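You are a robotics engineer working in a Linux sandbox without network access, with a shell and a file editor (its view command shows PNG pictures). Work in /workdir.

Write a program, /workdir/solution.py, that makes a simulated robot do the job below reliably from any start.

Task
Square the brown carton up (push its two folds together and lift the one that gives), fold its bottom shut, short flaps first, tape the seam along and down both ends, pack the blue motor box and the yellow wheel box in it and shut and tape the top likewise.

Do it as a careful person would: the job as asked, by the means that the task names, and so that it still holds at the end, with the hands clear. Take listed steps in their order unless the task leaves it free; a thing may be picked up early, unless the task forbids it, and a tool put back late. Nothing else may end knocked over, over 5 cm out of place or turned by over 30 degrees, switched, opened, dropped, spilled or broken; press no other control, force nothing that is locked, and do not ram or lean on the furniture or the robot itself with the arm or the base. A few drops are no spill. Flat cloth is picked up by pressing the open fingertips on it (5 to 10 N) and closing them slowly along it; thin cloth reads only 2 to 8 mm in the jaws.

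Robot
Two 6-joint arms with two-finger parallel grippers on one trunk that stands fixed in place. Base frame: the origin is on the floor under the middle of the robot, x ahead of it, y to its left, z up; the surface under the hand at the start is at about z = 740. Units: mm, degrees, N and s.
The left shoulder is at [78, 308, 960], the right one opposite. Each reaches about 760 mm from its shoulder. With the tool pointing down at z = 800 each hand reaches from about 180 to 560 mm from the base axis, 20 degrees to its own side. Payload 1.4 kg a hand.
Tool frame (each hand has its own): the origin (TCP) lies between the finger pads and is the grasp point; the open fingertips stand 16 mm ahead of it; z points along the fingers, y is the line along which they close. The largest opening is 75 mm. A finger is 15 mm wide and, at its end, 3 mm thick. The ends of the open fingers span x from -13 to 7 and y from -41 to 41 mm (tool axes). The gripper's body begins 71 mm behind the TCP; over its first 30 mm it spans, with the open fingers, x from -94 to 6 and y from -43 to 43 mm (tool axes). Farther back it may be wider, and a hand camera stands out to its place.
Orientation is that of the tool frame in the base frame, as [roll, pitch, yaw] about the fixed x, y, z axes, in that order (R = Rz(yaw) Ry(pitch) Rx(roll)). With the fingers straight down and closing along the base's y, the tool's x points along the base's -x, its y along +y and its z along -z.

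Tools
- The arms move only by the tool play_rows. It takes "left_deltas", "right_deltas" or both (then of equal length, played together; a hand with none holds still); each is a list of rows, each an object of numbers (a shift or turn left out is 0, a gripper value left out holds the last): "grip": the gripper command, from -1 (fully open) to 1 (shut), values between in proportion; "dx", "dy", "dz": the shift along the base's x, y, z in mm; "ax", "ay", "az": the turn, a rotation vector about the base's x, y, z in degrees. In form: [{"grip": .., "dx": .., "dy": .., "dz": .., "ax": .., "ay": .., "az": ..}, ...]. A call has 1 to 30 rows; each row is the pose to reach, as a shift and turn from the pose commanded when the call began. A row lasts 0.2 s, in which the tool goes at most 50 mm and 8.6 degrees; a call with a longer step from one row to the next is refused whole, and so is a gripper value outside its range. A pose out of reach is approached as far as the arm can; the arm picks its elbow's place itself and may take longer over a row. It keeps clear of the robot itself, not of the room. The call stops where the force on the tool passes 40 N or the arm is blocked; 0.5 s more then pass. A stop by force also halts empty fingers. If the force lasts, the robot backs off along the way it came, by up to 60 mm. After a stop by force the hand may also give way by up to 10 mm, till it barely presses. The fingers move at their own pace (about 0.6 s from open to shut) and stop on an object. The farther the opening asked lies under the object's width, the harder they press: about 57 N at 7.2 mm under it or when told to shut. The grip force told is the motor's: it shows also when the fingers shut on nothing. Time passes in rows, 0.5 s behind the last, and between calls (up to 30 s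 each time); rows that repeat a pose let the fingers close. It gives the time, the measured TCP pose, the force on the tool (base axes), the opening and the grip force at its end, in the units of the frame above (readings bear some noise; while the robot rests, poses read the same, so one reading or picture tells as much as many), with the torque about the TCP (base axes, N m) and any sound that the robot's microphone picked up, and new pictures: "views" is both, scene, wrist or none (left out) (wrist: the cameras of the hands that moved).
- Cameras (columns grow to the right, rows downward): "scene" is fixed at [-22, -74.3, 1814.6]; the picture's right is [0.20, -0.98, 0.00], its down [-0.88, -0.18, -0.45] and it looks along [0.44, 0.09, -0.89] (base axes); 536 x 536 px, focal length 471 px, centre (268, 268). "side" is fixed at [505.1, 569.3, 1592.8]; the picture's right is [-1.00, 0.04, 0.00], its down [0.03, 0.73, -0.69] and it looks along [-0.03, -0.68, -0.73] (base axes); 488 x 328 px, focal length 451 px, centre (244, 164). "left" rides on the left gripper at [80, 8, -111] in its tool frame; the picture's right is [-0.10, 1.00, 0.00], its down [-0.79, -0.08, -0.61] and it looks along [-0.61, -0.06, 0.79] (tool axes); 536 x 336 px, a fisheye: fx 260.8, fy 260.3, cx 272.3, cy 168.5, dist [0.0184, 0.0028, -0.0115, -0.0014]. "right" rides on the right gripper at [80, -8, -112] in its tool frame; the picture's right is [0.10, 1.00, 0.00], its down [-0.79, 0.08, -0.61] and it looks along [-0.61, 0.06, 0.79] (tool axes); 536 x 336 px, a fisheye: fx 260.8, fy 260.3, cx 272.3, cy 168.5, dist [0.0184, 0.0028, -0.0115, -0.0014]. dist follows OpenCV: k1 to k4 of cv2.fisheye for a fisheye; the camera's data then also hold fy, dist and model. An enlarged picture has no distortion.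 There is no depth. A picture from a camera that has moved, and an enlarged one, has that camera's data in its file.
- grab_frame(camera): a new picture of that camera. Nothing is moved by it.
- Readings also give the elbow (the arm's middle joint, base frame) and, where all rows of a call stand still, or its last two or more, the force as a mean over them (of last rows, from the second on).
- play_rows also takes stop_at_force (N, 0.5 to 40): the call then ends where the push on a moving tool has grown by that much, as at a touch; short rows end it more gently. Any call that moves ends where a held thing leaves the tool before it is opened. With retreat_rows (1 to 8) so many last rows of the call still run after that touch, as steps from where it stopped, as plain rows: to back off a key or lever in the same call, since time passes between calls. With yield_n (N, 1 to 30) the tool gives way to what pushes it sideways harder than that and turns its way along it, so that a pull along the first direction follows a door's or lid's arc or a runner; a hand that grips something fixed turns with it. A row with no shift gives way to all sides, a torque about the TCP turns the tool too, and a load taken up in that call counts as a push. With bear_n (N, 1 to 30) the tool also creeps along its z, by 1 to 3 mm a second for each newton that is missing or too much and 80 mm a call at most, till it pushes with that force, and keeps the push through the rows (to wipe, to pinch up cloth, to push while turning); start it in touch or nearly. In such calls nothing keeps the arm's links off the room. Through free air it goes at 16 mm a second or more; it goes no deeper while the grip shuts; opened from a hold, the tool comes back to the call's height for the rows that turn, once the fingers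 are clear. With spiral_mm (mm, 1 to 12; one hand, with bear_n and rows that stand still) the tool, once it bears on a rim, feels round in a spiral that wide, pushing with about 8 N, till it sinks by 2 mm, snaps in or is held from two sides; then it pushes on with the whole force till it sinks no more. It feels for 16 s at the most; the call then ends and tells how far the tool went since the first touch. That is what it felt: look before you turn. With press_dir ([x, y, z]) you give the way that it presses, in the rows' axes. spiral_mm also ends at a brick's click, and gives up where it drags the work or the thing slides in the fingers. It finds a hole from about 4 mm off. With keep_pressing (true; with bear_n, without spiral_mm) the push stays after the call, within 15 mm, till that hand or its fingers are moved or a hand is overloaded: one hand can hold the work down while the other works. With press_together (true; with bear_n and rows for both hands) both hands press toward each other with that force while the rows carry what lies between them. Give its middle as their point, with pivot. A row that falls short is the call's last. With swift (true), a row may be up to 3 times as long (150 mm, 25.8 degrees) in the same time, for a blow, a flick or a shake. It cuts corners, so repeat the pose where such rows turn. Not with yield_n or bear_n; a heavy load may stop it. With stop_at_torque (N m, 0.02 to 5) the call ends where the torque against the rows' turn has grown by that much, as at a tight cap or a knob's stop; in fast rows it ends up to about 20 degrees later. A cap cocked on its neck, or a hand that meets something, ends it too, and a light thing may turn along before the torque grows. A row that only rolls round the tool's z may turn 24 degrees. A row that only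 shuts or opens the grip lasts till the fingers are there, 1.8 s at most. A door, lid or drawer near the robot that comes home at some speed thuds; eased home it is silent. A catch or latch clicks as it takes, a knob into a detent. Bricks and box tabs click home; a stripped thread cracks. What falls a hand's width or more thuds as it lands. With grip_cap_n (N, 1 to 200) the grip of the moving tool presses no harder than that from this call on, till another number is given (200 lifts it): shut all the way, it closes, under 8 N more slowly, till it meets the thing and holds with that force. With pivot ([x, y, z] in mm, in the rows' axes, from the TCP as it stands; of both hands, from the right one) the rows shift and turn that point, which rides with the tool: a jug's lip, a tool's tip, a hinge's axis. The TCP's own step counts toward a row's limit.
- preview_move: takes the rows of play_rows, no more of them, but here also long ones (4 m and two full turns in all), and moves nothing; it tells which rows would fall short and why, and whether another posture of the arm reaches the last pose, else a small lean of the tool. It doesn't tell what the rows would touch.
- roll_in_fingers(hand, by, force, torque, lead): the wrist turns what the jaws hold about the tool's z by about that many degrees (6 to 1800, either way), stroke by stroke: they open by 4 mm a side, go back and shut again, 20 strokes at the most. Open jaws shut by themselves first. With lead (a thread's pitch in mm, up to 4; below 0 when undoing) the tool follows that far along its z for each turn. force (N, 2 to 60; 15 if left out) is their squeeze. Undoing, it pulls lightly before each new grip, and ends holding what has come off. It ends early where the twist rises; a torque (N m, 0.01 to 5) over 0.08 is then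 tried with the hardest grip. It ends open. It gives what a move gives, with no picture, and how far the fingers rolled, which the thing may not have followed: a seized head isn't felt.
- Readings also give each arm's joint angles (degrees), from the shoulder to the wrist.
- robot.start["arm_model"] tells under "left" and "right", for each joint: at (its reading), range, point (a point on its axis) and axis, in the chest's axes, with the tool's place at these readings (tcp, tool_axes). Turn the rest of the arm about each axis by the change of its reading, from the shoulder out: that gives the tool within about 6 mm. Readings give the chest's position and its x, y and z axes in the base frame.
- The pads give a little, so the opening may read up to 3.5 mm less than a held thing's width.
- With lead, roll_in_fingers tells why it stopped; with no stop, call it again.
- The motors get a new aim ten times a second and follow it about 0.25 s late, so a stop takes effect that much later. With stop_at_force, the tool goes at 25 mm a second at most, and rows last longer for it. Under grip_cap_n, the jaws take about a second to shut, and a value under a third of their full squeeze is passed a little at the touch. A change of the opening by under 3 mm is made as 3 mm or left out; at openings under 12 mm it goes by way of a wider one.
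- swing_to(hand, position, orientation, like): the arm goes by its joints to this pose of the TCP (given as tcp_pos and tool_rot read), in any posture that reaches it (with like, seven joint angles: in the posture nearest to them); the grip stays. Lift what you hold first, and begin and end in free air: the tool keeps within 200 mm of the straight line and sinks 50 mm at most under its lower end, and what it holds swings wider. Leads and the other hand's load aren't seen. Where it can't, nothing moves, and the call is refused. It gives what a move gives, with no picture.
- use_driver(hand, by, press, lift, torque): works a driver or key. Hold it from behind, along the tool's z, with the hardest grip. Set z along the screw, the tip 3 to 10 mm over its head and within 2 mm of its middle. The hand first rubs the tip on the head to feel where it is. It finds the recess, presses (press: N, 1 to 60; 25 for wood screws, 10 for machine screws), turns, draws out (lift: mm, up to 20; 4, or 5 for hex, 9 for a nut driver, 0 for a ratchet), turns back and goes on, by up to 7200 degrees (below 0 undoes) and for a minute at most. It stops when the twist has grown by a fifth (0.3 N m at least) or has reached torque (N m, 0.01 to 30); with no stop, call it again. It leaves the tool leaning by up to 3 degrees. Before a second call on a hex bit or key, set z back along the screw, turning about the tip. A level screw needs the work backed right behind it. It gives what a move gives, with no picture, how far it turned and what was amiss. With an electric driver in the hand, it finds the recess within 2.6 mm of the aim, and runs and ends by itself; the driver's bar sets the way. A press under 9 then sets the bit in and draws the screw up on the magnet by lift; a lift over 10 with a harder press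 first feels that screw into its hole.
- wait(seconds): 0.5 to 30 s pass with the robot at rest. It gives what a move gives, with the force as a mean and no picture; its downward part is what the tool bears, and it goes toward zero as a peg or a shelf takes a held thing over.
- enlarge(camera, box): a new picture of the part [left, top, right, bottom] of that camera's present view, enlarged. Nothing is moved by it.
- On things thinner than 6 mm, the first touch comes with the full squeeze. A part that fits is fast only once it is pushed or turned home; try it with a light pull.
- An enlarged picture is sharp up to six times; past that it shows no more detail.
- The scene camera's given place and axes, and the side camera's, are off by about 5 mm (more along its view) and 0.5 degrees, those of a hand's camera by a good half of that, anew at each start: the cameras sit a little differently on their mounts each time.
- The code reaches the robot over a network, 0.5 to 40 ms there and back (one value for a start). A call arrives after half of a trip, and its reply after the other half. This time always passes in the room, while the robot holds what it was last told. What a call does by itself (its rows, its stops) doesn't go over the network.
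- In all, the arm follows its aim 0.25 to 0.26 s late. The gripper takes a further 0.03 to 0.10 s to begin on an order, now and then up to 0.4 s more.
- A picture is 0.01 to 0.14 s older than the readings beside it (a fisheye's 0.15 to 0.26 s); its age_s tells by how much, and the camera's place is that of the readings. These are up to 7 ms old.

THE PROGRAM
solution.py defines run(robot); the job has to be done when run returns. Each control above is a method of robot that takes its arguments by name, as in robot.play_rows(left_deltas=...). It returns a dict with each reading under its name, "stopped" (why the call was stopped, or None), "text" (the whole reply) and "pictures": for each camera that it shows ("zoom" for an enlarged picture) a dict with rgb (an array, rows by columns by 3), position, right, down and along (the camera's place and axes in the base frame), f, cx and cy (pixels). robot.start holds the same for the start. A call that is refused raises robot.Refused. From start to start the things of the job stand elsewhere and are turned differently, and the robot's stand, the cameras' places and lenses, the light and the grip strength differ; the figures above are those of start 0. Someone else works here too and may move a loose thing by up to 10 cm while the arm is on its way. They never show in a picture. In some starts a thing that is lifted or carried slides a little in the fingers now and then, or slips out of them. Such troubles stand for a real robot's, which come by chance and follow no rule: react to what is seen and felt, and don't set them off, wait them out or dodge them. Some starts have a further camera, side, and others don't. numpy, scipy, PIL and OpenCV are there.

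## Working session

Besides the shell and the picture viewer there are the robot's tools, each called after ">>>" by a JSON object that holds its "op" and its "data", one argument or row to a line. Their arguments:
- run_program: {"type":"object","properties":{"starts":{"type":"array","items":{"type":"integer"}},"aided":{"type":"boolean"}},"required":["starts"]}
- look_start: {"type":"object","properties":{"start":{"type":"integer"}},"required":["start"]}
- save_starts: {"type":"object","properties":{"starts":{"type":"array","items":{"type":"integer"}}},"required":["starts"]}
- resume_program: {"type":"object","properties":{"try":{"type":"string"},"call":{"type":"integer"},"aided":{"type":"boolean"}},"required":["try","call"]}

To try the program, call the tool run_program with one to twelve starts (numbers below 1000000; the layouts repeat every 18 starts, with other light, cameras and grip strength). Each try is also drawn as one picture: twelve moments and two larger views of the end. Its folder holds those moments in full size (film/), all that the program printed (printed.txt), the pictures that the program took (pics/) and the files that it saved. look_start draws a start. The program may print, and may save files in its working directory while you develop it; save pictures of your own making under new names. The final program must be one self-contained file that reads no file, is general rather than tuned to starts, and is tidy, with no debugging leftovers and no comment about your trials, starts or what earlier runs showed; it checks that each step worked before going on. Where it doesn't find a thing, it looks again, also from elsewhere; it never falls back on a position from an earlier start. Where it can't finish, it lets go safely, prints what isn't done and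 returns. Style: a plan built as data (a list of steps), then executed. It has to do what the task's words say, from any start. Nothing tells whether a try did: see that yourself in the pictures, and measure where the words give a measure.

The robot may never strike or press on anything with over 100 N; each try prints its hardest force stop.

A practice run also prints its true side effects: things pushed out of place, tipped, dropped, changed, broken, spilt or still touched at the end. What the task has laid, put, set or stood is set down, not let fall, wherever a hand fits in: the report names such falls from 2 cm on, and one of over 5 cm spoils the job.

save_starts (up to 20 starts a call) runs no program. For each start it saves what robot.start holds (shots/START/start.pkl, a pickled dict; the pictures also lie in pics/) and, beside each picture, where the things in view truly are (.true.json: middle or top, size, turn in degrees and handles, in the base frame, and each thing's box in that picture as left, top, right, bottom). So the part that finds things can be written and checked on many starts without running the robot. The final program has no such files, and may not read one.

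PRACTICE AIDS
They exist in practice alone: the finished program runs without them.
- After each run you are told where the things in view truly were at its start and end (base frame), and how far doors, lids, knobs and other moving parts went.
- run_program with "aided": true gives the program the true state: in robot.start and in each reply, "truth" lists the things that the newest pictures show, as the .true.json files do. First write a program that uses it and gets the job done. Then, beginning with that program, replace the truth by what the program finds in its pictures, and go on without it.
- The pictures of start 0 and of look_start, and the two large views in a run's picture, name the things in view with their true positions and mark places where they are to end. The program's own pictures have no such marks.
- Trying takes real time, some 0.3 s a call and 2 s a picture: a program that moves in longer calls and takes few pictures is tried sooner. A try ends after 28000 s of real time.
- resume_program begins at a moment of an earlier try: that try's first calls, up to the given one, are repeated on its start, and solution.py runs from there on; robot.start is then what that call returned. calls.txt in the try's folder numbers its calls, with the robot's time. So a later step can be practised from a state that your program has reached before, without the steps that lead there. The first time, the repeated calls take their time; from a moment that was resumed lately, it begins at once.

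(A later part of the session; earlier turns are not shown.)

```bash
cd /workdir && wc -l src/*
```

```text
   120 src/10_geometry.py
   117 src/20_arm.py
   127 src/30_plan.py
    87 src/40_hands.py
   222 src/50_things.py
   246 src/55_sight.py
   123 src/56_calibration.py
    35 src/58_eyes.py
   303 src/60_strokes.py
   131 src/65_places.py
   540 src/70_job.py
  2051 total
```

```bash
cd /workdir && cat src/10_geometry* src/20_arm* src/30_plan*
```

```text
import contextlib
import itertools
import math
from collections import namedtuple

import cv2
import numpy as np
from scipy.optimize import least_squares
from scipy.spatial.transform import Rotation

# ----------------------------------------------------------------------------------------- geometry
# Lengths are in mm, angles in degrees and forces in N, all in the base frame.

D2R = math.pi / 180
UP = np.array([0.0, 0.0, 1.0])
FLAT = np.array([1.0, 1.0, 0.0])
TABLE = 740.0


def vec(*values):
    return np.array(values, float)


def size(v):
    return np.linalg.norm(v, axis=-1)


def unit(v):
    v = np.asarray(v, float)
    return v / (size(v)[..., None] + 1e-12)


def dot(a, b):
    return np.sum(a * b, -1)


def sin(angle):
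    return np.sin(np.multiply(angle, D2R))


def cos(angle):
    return np.cos(np.multiply(angle, D2R))


def atan2(y, x):
    return np.arctan2(y, x) / D2R


def wrap(angle, period=360):
    return (angle + period / 2) % period - period / 2


def mix(a, b, angle):
    """The direction a, turned by an angle towards the direction b at right angles to it."""
    return a * cos(angle)[..., None] + b * sin(angle)[..., None]


def heading(angle):
    return mix(vec(1, 0, 0), vec(0, 1, 0), angle)


def bearing(v):
    return atan2(v[..., 1], v[..., 0])


def turn(rotvec):
    rotvec = np.asarray(rotvec, float)
    return Rotation.from_rotvec(rotvec.reshape(-1, 3) * D2R).as_matrix().reshape(rotvec.shape + (3,))


def turn_between(start, end):
    return Rotation.from_matrix(end @ start.T).as_rotvec() / D2R


def axes(z, x):
    """The orientation whose z axis is z and whose x axis is as near to x as it can be."""
    z = unit(z)
    x = unit(x - z * dot(x, z))
    return np.column_stack([x, np.cross(z, x), z])


def lattice(centre, reach, step):
    offsets = np.arange(-reach, reach + 1, step)
    return centre * FLAT + np.array([(x, y, 0) for x in offsets for y in offsets])


Solid = namedtuple('Solid', 'centre axes half')


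def block(centre, yaw, *lengths):
    return Solid(centre, turn(UP * yaw), vec(*lengths) / 2)


def corners(solid):
    return solid.centre + (np.array(list(itertools.product((-1, 1), repeat=3))) * solid.half) @ solid.axes.T


def distance(points, solids):
    """Signed distance from each point to the nearest solid."""
    flat = points.reshape(-1, 3).astype(np.float32)
    best = np.full(len(flat), 500, np.float32)
    for centre, R, half in solids:
        x, y, z = np.abs(R.T.astype(np.float32) @ flat.T - (centre @ R).astype(np.float32)[:, None]) \
            - half.astype(np.float32)[:, None]
        outside = np.sqrt(np.maximum(x, 0) ** 2 + np.maximum(y, 0) ** 2 + np.maximum(z, 0) ** 2)
        np.minimum(best, outside + np.minimum(np.maximum(np.maximum(x, y), z), 0), out=best)
    return best.reshape(points.shape[:-1])


def search(cost, start, spread, rounds=10, crowd=120, shrink=0.72):
    """Minimises a cost that rates many candidates at once, by a narrowing random search."""
    noise = np.random.default_rng(0)
    best = np.atleast_2d(np.asarray(start, float))
    for i in range(rounds):
        parents = best[noise.integers(len(best), size=crowd)]
        tried = np.vstack([best, parents + noise.normal(size=parents.shape) * spread * shrink ** i])
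        best = tried[np.argsort(cost(tried))[:4]]
    return best[0]


# ---------------------------------------------------------------------------------------- arm model

SIDE = {'left': 1.0, 'right': -1.0}
OTHER = {'left': 'right', 'right': 'left'}
MOUNT = {hand: vec(60, 300 * side, 960) for hand, side in SIDE.items()}
LOWEST, HIGHEST = vec(-148, -88, 22, -88, 2, -118), vec(173, 118, 175, 88, 178, 118)
OFFSETS = {}                                               # true joint angles less the read ones
SHOULDER, UPPER_ARM, FOREARM, CRANK, WRIST = 20.0, 264.0, 252.2, 13.76, 74.0
TOOL = vec(44.5, 0, 166.1)
STIFFNESS = vec(245, 240, 135, 17, 15, 10) * 1000 * D2R    # N mm for each degree
WIDEST = 75.0
TIP = vec(2, 0, 12)                                        # middle of the shut fingers' end
EYE = vec(80, 0, -111)                                     # the hand's camera
TRUNK = [block(vec(25, 0, 865), 0, 270, 840, 64), block(vec(-60, 0, 1350), 0, 90, 90, 1000)] \
    + [block(mount - UP * 20, 0, 110, 110, 130) for mount in MOUNT.values()]

# The hand as balls (x, y, z, radius) in the tool frame; a finger's y counts from its pad.
FINGER = np.array([(x, y, z, r) for xs, y, z, r in (
    ((2, -8), 3, -6, 5), ((2, -12, -26), 4, -22, 6), ((0, -21, -42), 9, -41, 10),
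    ((-5, -30, -55, -78), 15, -61, 15)) for x in xs], float)
PALM = np.array([(x, y, -83, 14) for x in (-7, -32, -57, -81) for y in (-31, 0, 31)] + [
    (-44.5, 0, -112, 31), (-44.5, 0, -140, 32),
    (10, 0, -115, 13), (35, 0, -117, 13), (60, 0, -120, 13), (87, 0, -123, 19)], float)
# The arm as balls: after which joint, how far towards the next one, radius.
LIMBS = ((1, 0.6, 45), (1, 1.0, 52), (2, 0.25, 42), (2, 0.5, 42), (2, 0.75, 42), (2, 1.0, 45),
         (3, 0.5, 42), (4, 0.0, 35), (4, 0.5, 34), (4, 1.0, 36))

Chain = namedtuple('Chain', 'tcp R origins axes')


def chain(hand, q):
    """Tool pose, joint origins and joint axes for joint angles."""
    side = SIDE[hand]
    q = np.moveaxis(np.asarray(q, float), -1, 0)
    out = heading(-side * q[0])
    across = np.cross(UP, out)
    pitch = q[1] + q[2] + q[3]
    shoulder = MOUNT[hand] + SHOULDER * out
    elbow = shoulder + UPPER_ARM * mix(UP, out, q[1])
    wrist = elbow + FOREARM * mix(UP, out, q[1] + q[2] - CRANK)
    hub = wrist + WRIST * mix(UP, out, pitch)
    under = mix(UP, out, pitch + 90)
    z = mix(mix(UP, out, pitch), across, side * (q[4] - 90))
    x = mix(under, np.cross(z, under), -side * q[5])
    R = np.stack([x, np.cross(z, x), z], -1)
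    motor = hub - 72 * under
    return Chain(hub + R @ TOOL, R, np.stack([MOUNT[hand] + 0 * out, shoulder, elbow, wrist, motor, hub], -2),
                 np.stack([-side * UP + 0 * out, across, across, across, -side * under, -side * z], -2))


def joints(hand, tcp, R):
    """Joint angles for a tool pose, and how much farther the arm could stretch."""
    side = SIDE[hand]
    hub = tcp - R @ TOOL - MOUNT[hand]
    out = unit(hub * FLAT)
    x, z = R[..., 0], R[..., 2]
    pitch = atan2(dot(z, out), z[..., 2]) % 360
    ahead = dot(hub, out) - SHOULDER - WRIST * sin(pitch)
    above = hub[..., 2] - WRIST * cos(pitch)
    span = np.hypot(ahead, above)
    bend = np.arccos(np.clip((span ** 2 - UPPER_ARM ** 2 - FOREARM ** 2) / (2 * UPPER_ARM * FOREARM), -1, 1)) / D2R
    lift = atan2(ahead, above) - atan2(FOREARM * sin(bend), UPPER_ARM + FOREARM * cos(bend))
    swing = np.arcsin(np.clip(dot(z, np.cross(UP, out)), -1, 1)) / D2R
    under = mix(UP, out, pitch + 90)
    roll = atan2(dot(np.cross(under, x), z), dot(under, x))
    q = np.stack([-side * bearing(hub), lift, bend + CRANK, pitch - lift - bend - CRANK,
                  90 + side * swing, -side * roll], -1)
    return q, UPPER_ARM + FOREARM - span


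def give(links, at, force):
    """How far the soft joints must be told beyond their angles to push with a force at a point."""
    return dot(np.cross(links.axes, at[..., None, :] - links.origins), force[..., None, :]) / STIFFNESS


def slack(hand, q):
    return np.minimum(q - OFFSETS[hand] - LOWEST, HIGHEST - q + OFFSETS[hand]).min(-1)


def hull(links, width, load=()):
    """Centres and radii of balls that cover the hand, what it holds and the arm."""
    fingers = [(FINGER + vec(0, width / 2, 0, 0)) * vec(1, sign, 1, 1) for sign in (1, -1)]
    balls = np.vstack(fingers + [PALM, np.reshape(load, (-1, 4))])
    centres = links.tcp[..., None, :] + balls[:, :3] @ np.swapaxes(links.R, -1, -2)
    o = links.origins
    limbs = np.stack([o[..., k, :] * (1 - u) + o[..., k + 1, :] * u for k, u, _ in LIMBS], -2)
    return np.concatenate([centres, limbs], -2), np.append(balls[:, 3], [r for _, _, r in LIMBS])


def arm_solids(hand, q, width=WIDEST):
    """An arm as an obstacle for the other one."""
    links = chain(hand, q)
    parts = [Solid(links.tcp + links.R @ vec(*centre), links.R, vec(*half)) for centre, half in (
        ((-10, 0, -8), (20, width / 2 + 10, 24)), ((-42, 0, -62), (52, max(45, width / 2 + 30), 32)),
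        ((-44, 0, -135), (32, 32, 45)), ((50, 0, -120), (55, 20, 20)))]
    for k in (1, 2, 3, 4):
        a, b = links.origins[k:k + 2]
        parts.append(Solid((a + b) / 2, axes(b - a, links.axes[3]), vec(38, 38, size(b - a) / 2 + 32)))
    return parts


def arm_parts(hand, q, width):
    """An arm as it hides things in a picture."""
    links = chain(hand, q)
    finger = (FINGER[:, None, :3] + (FINGER[:, None, 3:] + 1) * np.vstack([np.eye(3), -np.eye(3)])).reshape(-1, 3)
    finger = np.vstack([finger, [(x, y, 17) for x in (-5, 8) for y in (-1, 4)]]) + vec(0, width / 2, 0)
    rail = corners(block(vec(-44, 0, -84), 0, 108, 96, 32))
    return [links.tcp + part @ links.R.T for part in (finger, finger * vec(1, -1, 1), rail)] \
        + [corners(solid._replace(half=solid.half + 8)) for solid in arm_solids(hand, q, width)[2:]]


def moved(hand, q, by):
    """Joint angles for the same tool pose, shifted."""
    links = chain(hand, q)
    return joints(hand, links.tcp + by, links.R)[0]


# ---------------------------------------------------------------------------------- motion planning

# One station of a stroke: where the working point of the hand is, the tool's usual orientation there,
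# the force with which it pushes, the jaws' opening, the shape that the work has by then, and the share
# of the stroke's freedom to lean that applies there.
Station = namedtuple('Station', 'at R push width solids loose', defaults=(0 * UP, 0.0, (), 1.0))
Stroke = namedtuple('Stroke', 'q at point widths margin cost')


def over(value, limit):
    return np.maximum(value - limit, 0) ** 2


def shortfall(margin, wanted):
    return over(wanted, margin) + 12 * over(0, margin)


def aim(hand, stations, room, point=TIP, lean=(0, 0, 0), drift=1.0, loath=0.002, load=(), weight=None, rounds=10):
    """Joint commands for a stroke. The tool may depart from its usual orientation by up to lean about
    its own axes, so as to keep within the joints' ranges and clear of the room; drift is how much
    that departure may change along the stroke. Weight is (tool point, N) of what the hand carries."""
    at, usual, push = (np.array([station[k] for station in stations], float) for k in range(3))
    along = np.linspace(-1, 1, len(stations))[:, None] * drift
    lean = vec(*lean) * vec(*(station.loose for station in stations))[:, None]

    def rate(choice):
        away = choice[:, None, :3] + choice[:, None, 3:] * along
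        tilt = away[..., :2] / np.maximum(size(away[..., :2]), 1)[..., None]
        away = np.concatenate([tilt, np.clip(away[..., 2:], -1, 1)], -1) * lean
        R = usual @ turn(away * FLAT) @ turn(away * UP)
        q, stretch = joints(hand, at - R @ point, R)
        links = chain(hand, q)
        told = q + give(links, at, push)
        if weight:
            told = told + give(links, links.tcp + links.R @ weight[0], UP * weight[1])
        free = np.minimum(np.minimum(slack(hand, q), slack(hand, told)), 0.6 * stretch)
        far, near = [], []
        for k, station in enumerate(stations):
            centres, radii = hull(Chain(*(part[:, k] for part in links)), station.width, load)
            above = centres[..., 2] - radii - TABLE + 24 * (radii < 11)
            far.append(np.minimum(distance(centres, room) - radii, above + 8).min(-1))
            near.append((distance(centres, station.solids) - radii).min(-1))
        far, near = np.stack(far, 1), np.stack(near, 1)
        cost = (shortfall(free, 12) + 0.5 * shortfall(0.6 * stretch, 12) + shortfall(far / 2, 12)
                + shortfall(near, 12) + loath * dot(away * vec(1, 1, 0.4), away)).mean(1) \
            + 0.002 * (np.diff(q, axis=1) ** 2).sum((1, 2))
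        return told, np.minimum(free, np.minimum(far, near + 3)).min(1), cost

    choice = np.zeros(6)
    if lean.any():
        choice = search(lambda c: rate(c)[2], choice, vec(0.6, 0.6, 0.5, 0.2, 0.2, 0.15), rounds)
    told, margin, cost = rate(choice[None])
    return Stroke(told[0], at, point, [station.width for station in stations], margin[0], cost[0])


def apart(strokes):
    """The least clearance between the arms while they play their strokes in step."""
    left, right = strokes['left'], strokes['right']
    balls = [hull(chain('left', q), width) for q, width in zip(left.q, left.widths)]
    return min((distance(centres, arm_solids('right', q, width)) - radii).min()
               for (centres, radii), q, width in zip(balls, right.q, right.widths))


def route(hand, start, goal, room, width, load=()):
    """A curve in joint space through free air, and its least clearance away from its ends."""
    t = np.linspace(0, 1, 31)[:, None]
    wanted = np.minimum(45, 8 + 300 * np.minimum(t, 1 - t))[:, 0]

    def rate(bulge):
        q = start + (goal - start) * t + 3 * t * (1 - t) * ((1 - t) * bulge[:, None, :6] + t * bulge[:, None, 6:])
        centres, radii = hull(chain(hand, q), width, load)
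        clear = (np.minimum(distance(centres, room), centres[..., 2] - TABLE) - radii).min(-1)
        travel = size(np.diff(centres[:, :, 0], axis=1)).sum(1)
        cost = (shortfall(clear, wanted) + 10 * shortfall(slack(hand, q), 6)).mean(1) \
            + 0.01 * travel + 0.001 * dot(bulge, bulge)
        return q, clear, cost

    bulge = np.zeros(12)
    if (rate(bulge[None])[1][0] < 0.8 * wanted).any():
        raised = [np.tile(vec(0, -25, 5, 0, 0, 0) * k, 2) for k in range(3)]
        bulge = search(lambda b: rate(b)[2], raised, 20, rounds=9, crowd=70, shrink=0.78)
    q, clear, _ = rate(bulge[None])
    return q[0], clear[0, 3:-3].min()


def framing(links, points):
    """How many degrees points lie, on the mean, outside the band of a hand's picture that its fingers leave free."""
    x, y, z = np.moveaxis((points - links.tcp[:, None]) @ links.R - EYE, -1, 0)
    return np.sqrt(over(np.abs(atan2(y, np.hypot(x, z))), 48) + over(np.abs(atan2(-x, z) - 16), 14)).mean(-1)


def clearance(hand, q, room):
    centres, radii = hull(chain(hand, q), WIDEST)
    return (np.minimum(distance(centres, room), centres[..., 2] - TABLE) - radii).min(-1)


def viewpoint(hand, usual, room, points, facing=UP, stay=0.02):
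    """A posture near the usual one from which a hand's camera sees some points of a surface."""
    def cost(q):
        links = chain(hand, q)
        way = links.tcp + links.R @ EYE - points.mean(0)
        return 3 * framing(links, points) + shortfall(clearance(hand, q, room) / 3, 18) + shortfall(slack(hand, q), 10) \
            + 300 * over(0.5, dot(unit(way), facing)) + 0.002 * over(260, size(way)) \
            + stay * size(links.tcp - chain(hand, usual).tcp) + 0.06 * size(q - usual)

    return search(cost, usual, vec(25, 20, 20, 30, 30, 60), rounds=14, crowd=150, shrink=0.8)


def varied_views(hand, start, room, board, count):
    """Postures, as unlike each other as can be, from which a hand's camera sees the leaflet."""
    q = np.random.default_rng(count).uniform(vec(-40, -40, 40, -70, 20, -100), vec(90, 70, 160, 78, 160, 100), (80000, 6))
    links = chain(hand, q)
    way = links.tcp + links.R @ EYE - board.spot(*vec(0, 150))
    q = q[(size(way) > 260) & (size(way) < 650) & (dot(unit(way), board.normal) > 0.45) & (links.tcp[:, 2] < 1120)
          & (links.R[:, 2, 2] < 0) & (dot(links.R @ vec(-0.28, 0, 0.96), -unit(way)) > 0.7)]
    q = q[np.argsort(framing(chain(hand, q), board.spot(vec(-150, 150, -150, 150), vec(70, 70, 230, 230))))[:1500]]
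    q = q[clearance(hand, q, room) > 45][:300]
    chosen, gaps = [], np.full(len(q), np.inf)
    for _ in range(min(count, len(q))):
        chosen.append(q[gaps.argmax()])
        gaps = np.minimum(gaps, size((q - chosen[-1]) * vec(1.5, 1.5, 1, 1, 1, 0.6)))
    tour = [start]
    while chosen:
        tour.append(chosen.pop(np.argmin(size(chosen - tour[-1]))))
    return tour[1:]
```

```bash
cd /workdir && cat src/40_hands* src/50_things*
```

```text
# -------------------------------------------------------------------------------------------- hands

class Trouble(Exception):
    """A step did not go as it should."""


class Hands:
    """Plays joint paths as rows, and keeps the readings and the commanded poses. These two are the motors'
    own; the methods take and give true angles and places."""

    def __init__(self, robot):
        self.robot = robot
        self.read = dict(robot.start)
        self.told = {hand: self.reading(hand) for hand in SIDE}
        self.heard = ''
        OFFSETS.update({hand: np.zeros(6) for hand in SIDE})

    def reading(self, hand):
        return (np.array(self.read[hand + '_tcp_pos'], float),
                Rotation.from_euler('xyz', self.read[hand + '_tool_rot'], degrees=True).as_matrix())

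    def angles(self, hand):
        """Where the joints are."""
        return joints(hand, *self.reading(hand))[0] + OFFSETS[hand]

    def q(self, hand):
        """Where the joints are told to be."""
        return joints(hand, *self.told[hand])[0] + OFFSETS[hand]

    def place(self, hand, point):
        links = chain(hand, self.angles(hand))
        return links.tcp + links.R @ point

    def lag(self, hand):
        return self.reading(hand)[0] - self.told[hand][0]

    def width(self, hand):
        return self.read[hand + '_width']

    def note(self, reply):
        self.read.update(reply)
        self.heard += ''.join(line for line in reply['text'].split('\n') if line.startswith('heard'))

    def wait(self, seconds):
        self.note(self.robot.wait(seconds=seconds))

    def send(self, rows, grip=None, **options):
        """Plays lists of tool poses, one pose a row."""
        for first in range(0, len(next(iter(rows.values()))), 30):
            call = {}
            for hand, poses in rows.items():
                tcp, R = self.told[hand]
                call[hand + '_deltas'] = [
                    dict(zip(('dx', 'dy', 'dz', 'ax', 'ay', 'az'), map(float, [*(p - tcp), *turn_between(R, Q)])),
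                         **({} if grip is None else {'grip': float(grip)})) for p, Q in poses[first:first + 30]]
            reply = self.robot.play_rows(**call, **options)
            self.note(reply)
            if reply['stopped'] or 'out of reach' in reply['text']:
                print('   STOP', reply['stopped'], [l[:200] for l in reply['text'].split('\n') if 'reach' in l or 'measured' in l])  #dev
                for hand in SIDE if 'measured one' in reply['text'] else rows:
                    self.told[hand] = self.reading(hand)
                raise Trouble(reply['stopped'] or 'a pose was out of reach')
            for hand, poses in rows.items():
                self.told[hand] = poses[first:first + 30][-1]

    def follow(self, paths, pace=10, rest=0):
        """Moves the hands in step through lists of joint angles, by at most pace mm a row."""
        goals = {hand: chain(hand, np.clip(np.reshape(path, (-1, 6)) - OFFSETS[hand], LOWEST + 0.5, HIGHEST - 0.5))
                 for hand, path in paths.items()}
        rows = {hand: [self.told[hand]] for hand in paths}
        for k in range(len(next(iter(goals.values())).tcp)):
            legs = {hand: (*rows[hand][-1], goal.tcp[k] - rows[hand][-1][0],
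                           turn_between(rows[hand][-1][1], goal.R[k])) for hand, goal in goals.items()}
            count = math.ceil(max(max(size(shift) / pace, size(twist) / min(7, 2 + pace / 4), 1e-3)
                                  for _, _, shift, twist in legs.values()))
            for hand, (p, R, shift, twist) in legs.items():
                rows[hand] += [(p + shift * i / count, turn(twist * i / count) @ R) for i in range(1, count + 1)]
        self.send({hand: poses[1:] + poses[-1:] * rest for hand, poses in rows.items()})

    def relax(self, hands):
        """Takes the push off hands, where they are."""
        self.follow({hand: self.angles(hand) for hand in hands}, 20, rest=1)

    def jaws(self, hands, width, **options):
        self.send({hand: [self.told[hand]] * 4 for hand in hands}, 1 - 2 * width / WIDEST, **options)


# ------------------------------------------------------------------------------------------- things

HALF_LONG, HALF_WIDE, CARD, FLAP = 120.0, 85.0, 4.0, 86.0     # inside, to the hinges
WALL = 94.0                                                    # between a short wall's two hinges
RIM = {'bottom': TABLE + FLAP + CARD - 1 + WALL, 'top': TABLE + CARD + 1 + WALL}


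class Placed:
    """A thing with a centre on the floor plan and a yaw, which is the way of its long axis."""

    @property
    def along(self):
        return heading(self.yaw)

    @property
    def across(self):
        return heading(self.yaw - 90)

    def at(self, along=0.0, across=0.0, height=0.0):
        return self.centre + along * self.along + across * self.across + (TABLE + height) * UP

    def parts(self):
        """The thing's shape as it is seen, as lists of points with convex outlines."""
        return [corners(solid) for solid in self.bulk()]


class Sleeve(namedtuple('Sleeve', 'centre yaw angle'), Placed):
    """The carton lying on a long wall, whose middle is the centre. Its long axis points to the left;
    the short walls stand at an angle, 2 when it is flat and 90 when it is square."""
    BREADTH = 2 * FLAP + WALL + 2 * CARD
    paint = 'card'

    def corner(self, end, raised):
        """A crease: end is 1 for the left one and -1 for the right one."""
        return self.at(end * HALF_LONG, 0, CARD) + raised * 2 * HALF_WIDE * mix(-self.along, UP, self.angle)

    def parts(self):
        if self.angle < 5:
            return [corners(block(self.at(-HALF_WIDE, 0, CARD), self.yaw, 2 * (HALF_LONG + HALF_WIDE), self.BREADTH, 8))]
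        return [np.array([self.corner(end, raised) + end * CARD * self.along + (2 * raised - 1) * CARD * UP
                          + side * self.BREADTH / 2 * self.across
                          for end in (1, -1) for raised in (0, 1) for side in (1, -1)])]

    def bulk(self):
        lean, height = 2 * HALF_WIDE * cos(self.angle), 2 * HALF_WIDE * sin(self.angle) + 2 * CARD
        return [block(self.at(-lean / 2, 0, height / 2), self.yaw,
                      2 * (HALF_LONG + CARD) + abs(lean), self.BREADTH, height)]


class Carton(namedtuple('Carton', 'centre yaw end short long', defaults=(0.0, 0.0)), Placed):
    """The squared carton, standing with its bottom or top end up. Its long axis points to the left;
    short and long are the angles of the upper flaps."""
    paint = 'card'

    @property
    def rim(self):
        return RIM[self.end]

    @property
    def lid(self):
        return self.centre + UP * (self.rim + 2 * CARD)

    def hinge(self, kind, side):
        """Middle of an upper flap's hinge, and the level direction in which the flap folds."""
        if kind == 'short':
            return self.centre + side * HALF_LONG * self.along + self.rim * UP, -side * self.along
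        return self.centre + side * HALF_WIDE * self.across + (self.rim + CARD) * UP, -side * self.across

    def flap(self, kind, side, angle):
        hinge, inward = self.hinge(kind, side)
        R = axes(mix(UP, inward, angle), mix(UP, inward, angle + 90))
        breadth = 2 * (HALF_WIDE if kind == 'short' else HALF_LONG) - 6
        return Solid(hinge + R @ vec(-CARD / 2, 0, FLAP / 2), R, vec(CARD, breadth, FLAP) / 2)

    def flaps(self):
        return {(kind, side): self.flap(kind, side, getattr(self, kind)) for kind in ('short', 'long') for side in (1, -1)}

    def solids(self):
        walls = []
        for kind, side in self.flaps():
            hinge, inward = self.hinge(kind, side)
            drop = hinge[2] - TABLE
            walls.append(Solid(hinge - inward * CARD / 2 - UP * drop / 2, axes(UP, inward),
                               vec(CARD / 2, (HALF_WIDE if kind == 'short' else HALF_LONG) + CARD, drop / 2)))
        return walls + list(self.flaps().values())

    def body(self):
        height = self.rim + CARD - TABLE
        return block(self.at(0, 0, height / 2), self.yaw, 2 * (HALF_LONG + CARD), 2 * (HALF_WIDE + CARD), height)

    def parts(self):
        return [corners(solid) for solid in (self.body(), *self.flaps().values())]

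    def shaft(self):
        """The open carton as a well with thick sides."""
        height = self.rim + CARD + FLAP - TABLE
        return [block(hinge * FLAT - inward * 50 + UP * (TABLE + height / 2), bearing(inward), 100, 400, height)
                for kind in ('short', 'long') for hinge, inward in (self.hinge(kind, side) for side in (1, -1))]

    def bulk(self):
        height = self.rim + 2 * CARD + FLAP * max(cos(self.long), cos(self.short), 0) - TABLE
        return [block(self.centre + UP * (TABLE + height / 2), self.yaw,
                      2 * (HALF_LONG + CARD), 2 * (HALF_WIDE + CARD), height)]


class Box(namedtuple('Box', 'centre yaw lengths paint'), Placed):
    def bulk(self):
        return [block(self.centre + UP * (TABLE + self.lengths[2] / 2), self.yaw, *self.lengths)]


BOXES = {'blue motor box': Box(0 * UP, 0, (85.0, 52.0, 48.0), 'blue'),
         'yellow wheel box': Box(0 * UP, 0, (75.0, 50.0, 40.0), 'yellow')}


class Grip(namedtuple('Grip', 'hand flip pitch offset twist roll', defaults=(0, 0))):
    """A hold across a box's width: the tool is pitched about the jaws' line, shifted along the box,
    and, where nothing else reaches, twisted or rolled a little."""

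    @property
    def cost(self):
        return 0.004 * self.pitch ** 2 + 0.02 * self.offset ** 2 + 0.15 * self.twist ** 2 + 0.25 * self.roll ** 2

    def pose(self, box):
        R = turn(UP * (box.yaw + self.flip + self.twist)) @ turn(vec(self.roll, 0, 0)) @ axes(-UP, vec(1, 0, 0))
        return box.at(self.offset * cos(self.flip), 0, box.lengths[2] - 10), R @ turn(vec(0, self.pitch, 0))

    def load(self, box):
        tcp, R = self.pose(box)
        return np.array([(*((box.at(s, 0, box.lengths[2] / 2) - tcp) @ R), 32) for s in (-20, 20)])


# The tape gun in its own frame: x from the handle to the head, z along the roll's axle.
GUN_HEIGHT = TABLE + 29
BOSS = TABLE + 69                                              # height of the TCP on the roll's boss
HUB, ROLLER, GUN_MASS = vec(36, 8.5, 0), vec(141.5, -50.5, 0), vec(25, 0, 0)
GUN_WEIGHT, GUN_WIDTH = 4.0, 22.0
GUN_PARTS = [corners(block(vec(-88, -17, -5), 0, 130, 19, 38)),
             HUB + 38 * heading(np.arange(0, 360, 20)) + 24 * UP]
GUN_BALLS = vec((-138, -17, -3, 19), (-105, -17, -3, 19), (-72, -17, -3, 19), (36, 8.5, 0, 56), (90, -25, 0, 34),
                (141.5, -50.5, -18, 12), (141.5, -50.5, 18, 12))


class Hold(namedtuple('Hold', 'place tilt cost')):
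    """A hold on the gun's handle. Farther back and more tilted it is less firm, but keeps the hand higher."""

    @property
    def grip(self):
        return vec(self.place, -17, -3)

    @property
    def tool(self):
        return axes(mix(-UP, vec(1, 0, 0), self.tilt), vec(1, 0, 0))

    def in_hand(self, points):
        return (points - self.grip) @ self.tool

    @property
    def load(self):
        return np.column_stack([self.in_hand(GUN_BALLS[:, :3]), GUN_BALLS[:, 3]])

    @property
    def weight(self):
        return self.in_hand(GUN_MASS), GUN_WEIGHT


HOLDS = Hold(-38, 15, 0), Hold(-60, 22, 20), Hold(-80, 29, 40)


class Gun(namedtuple('Gun', 'centre yaw')):
    """The tape gun, lying on its side. It is known by its red parts, the handle and the roll's hub."""
    paint = 'red'

    def place(self, point):
        return self.centre + UP * GUN_HEIGHT + point @ turn(-UP * self.yaw)

    def parts(self):
        return [self.place(part) for part in GUN_PARTS]

    def bulk(self):
        return [block(self.place(vec(*middle)), self.yaw, *lengths) for middle, lengths in (
            ((36, 8.5, -2), (104, 104, 54)), ((-88, -17, -5), (130, 24, 44)), ((115, -35, 0), (80, 56, 56)))]


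class Board(namedtuple('Board', 'centre yaw'), Placed):
    """The leaflet on its stand, given by the middle of its foot."""
    LEAN = 30

    @property
    def normal(self):
        return mix(UP, self.across, self.LEAN - 90)

    def spot(self, right, up):
        return self.at(0, 0, 4) - right[..., None] * self.along + up[..., None] * mix(UP, self.across, self.LEAN)

    def bulk(self):
        R = axes(mix(UP, self.across, self.LEAN), self.across)
        return [Solid(self.at() + R @ vec(30, 0, 152), R, vec(32, 214, 158)),
                block(self.at(0, 140, 80), self.yaw, 428, 110, 160)]


class Bench(namedtuple('Bench', 'centre yaw board'), Placed):
    """The table, whose long axis points to the left, and what stands round it."""
    LENGTH, DEPTH = 1200.0, 600.0
    # From the table's middle, to the left and back: back wall, left wall, its shelf and brackets, cabinet.
    AROUND = (((-1500, 305, 0), (1500, 500, 2000)), ((630, -1500, 0), (900, 500, 2000)),
              ((515, -320, 1215), (700, 300, 2000)), ((580, -310, 1030), (700, 300, 1215)),
              ((-1200, -600, 0), (-790, 300, 2000)))

    def inset(self, points):
        """How far points lie behind the table's front edge."""
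        return dot(points - self.centre, self.across) + self.DEPTH / 2

    def margin(self, points):
        """How far points lie from the nearest edge of the table."""
        return np.minimum(self.DEPTH / 2 - np.abs(dot(points - self.centre, self.across)),
                          self.LENGTH / 2 - np.abs(dot(points - self.centre, self.along)))

    def bulk(self):
        return self.board.bulk() + [block(self.at(*(vec(*low) + high) / 2) - TABLE * UP, self.yaw, *(vec(*high) - low))
                                    for low, high in self.AROUND]
```

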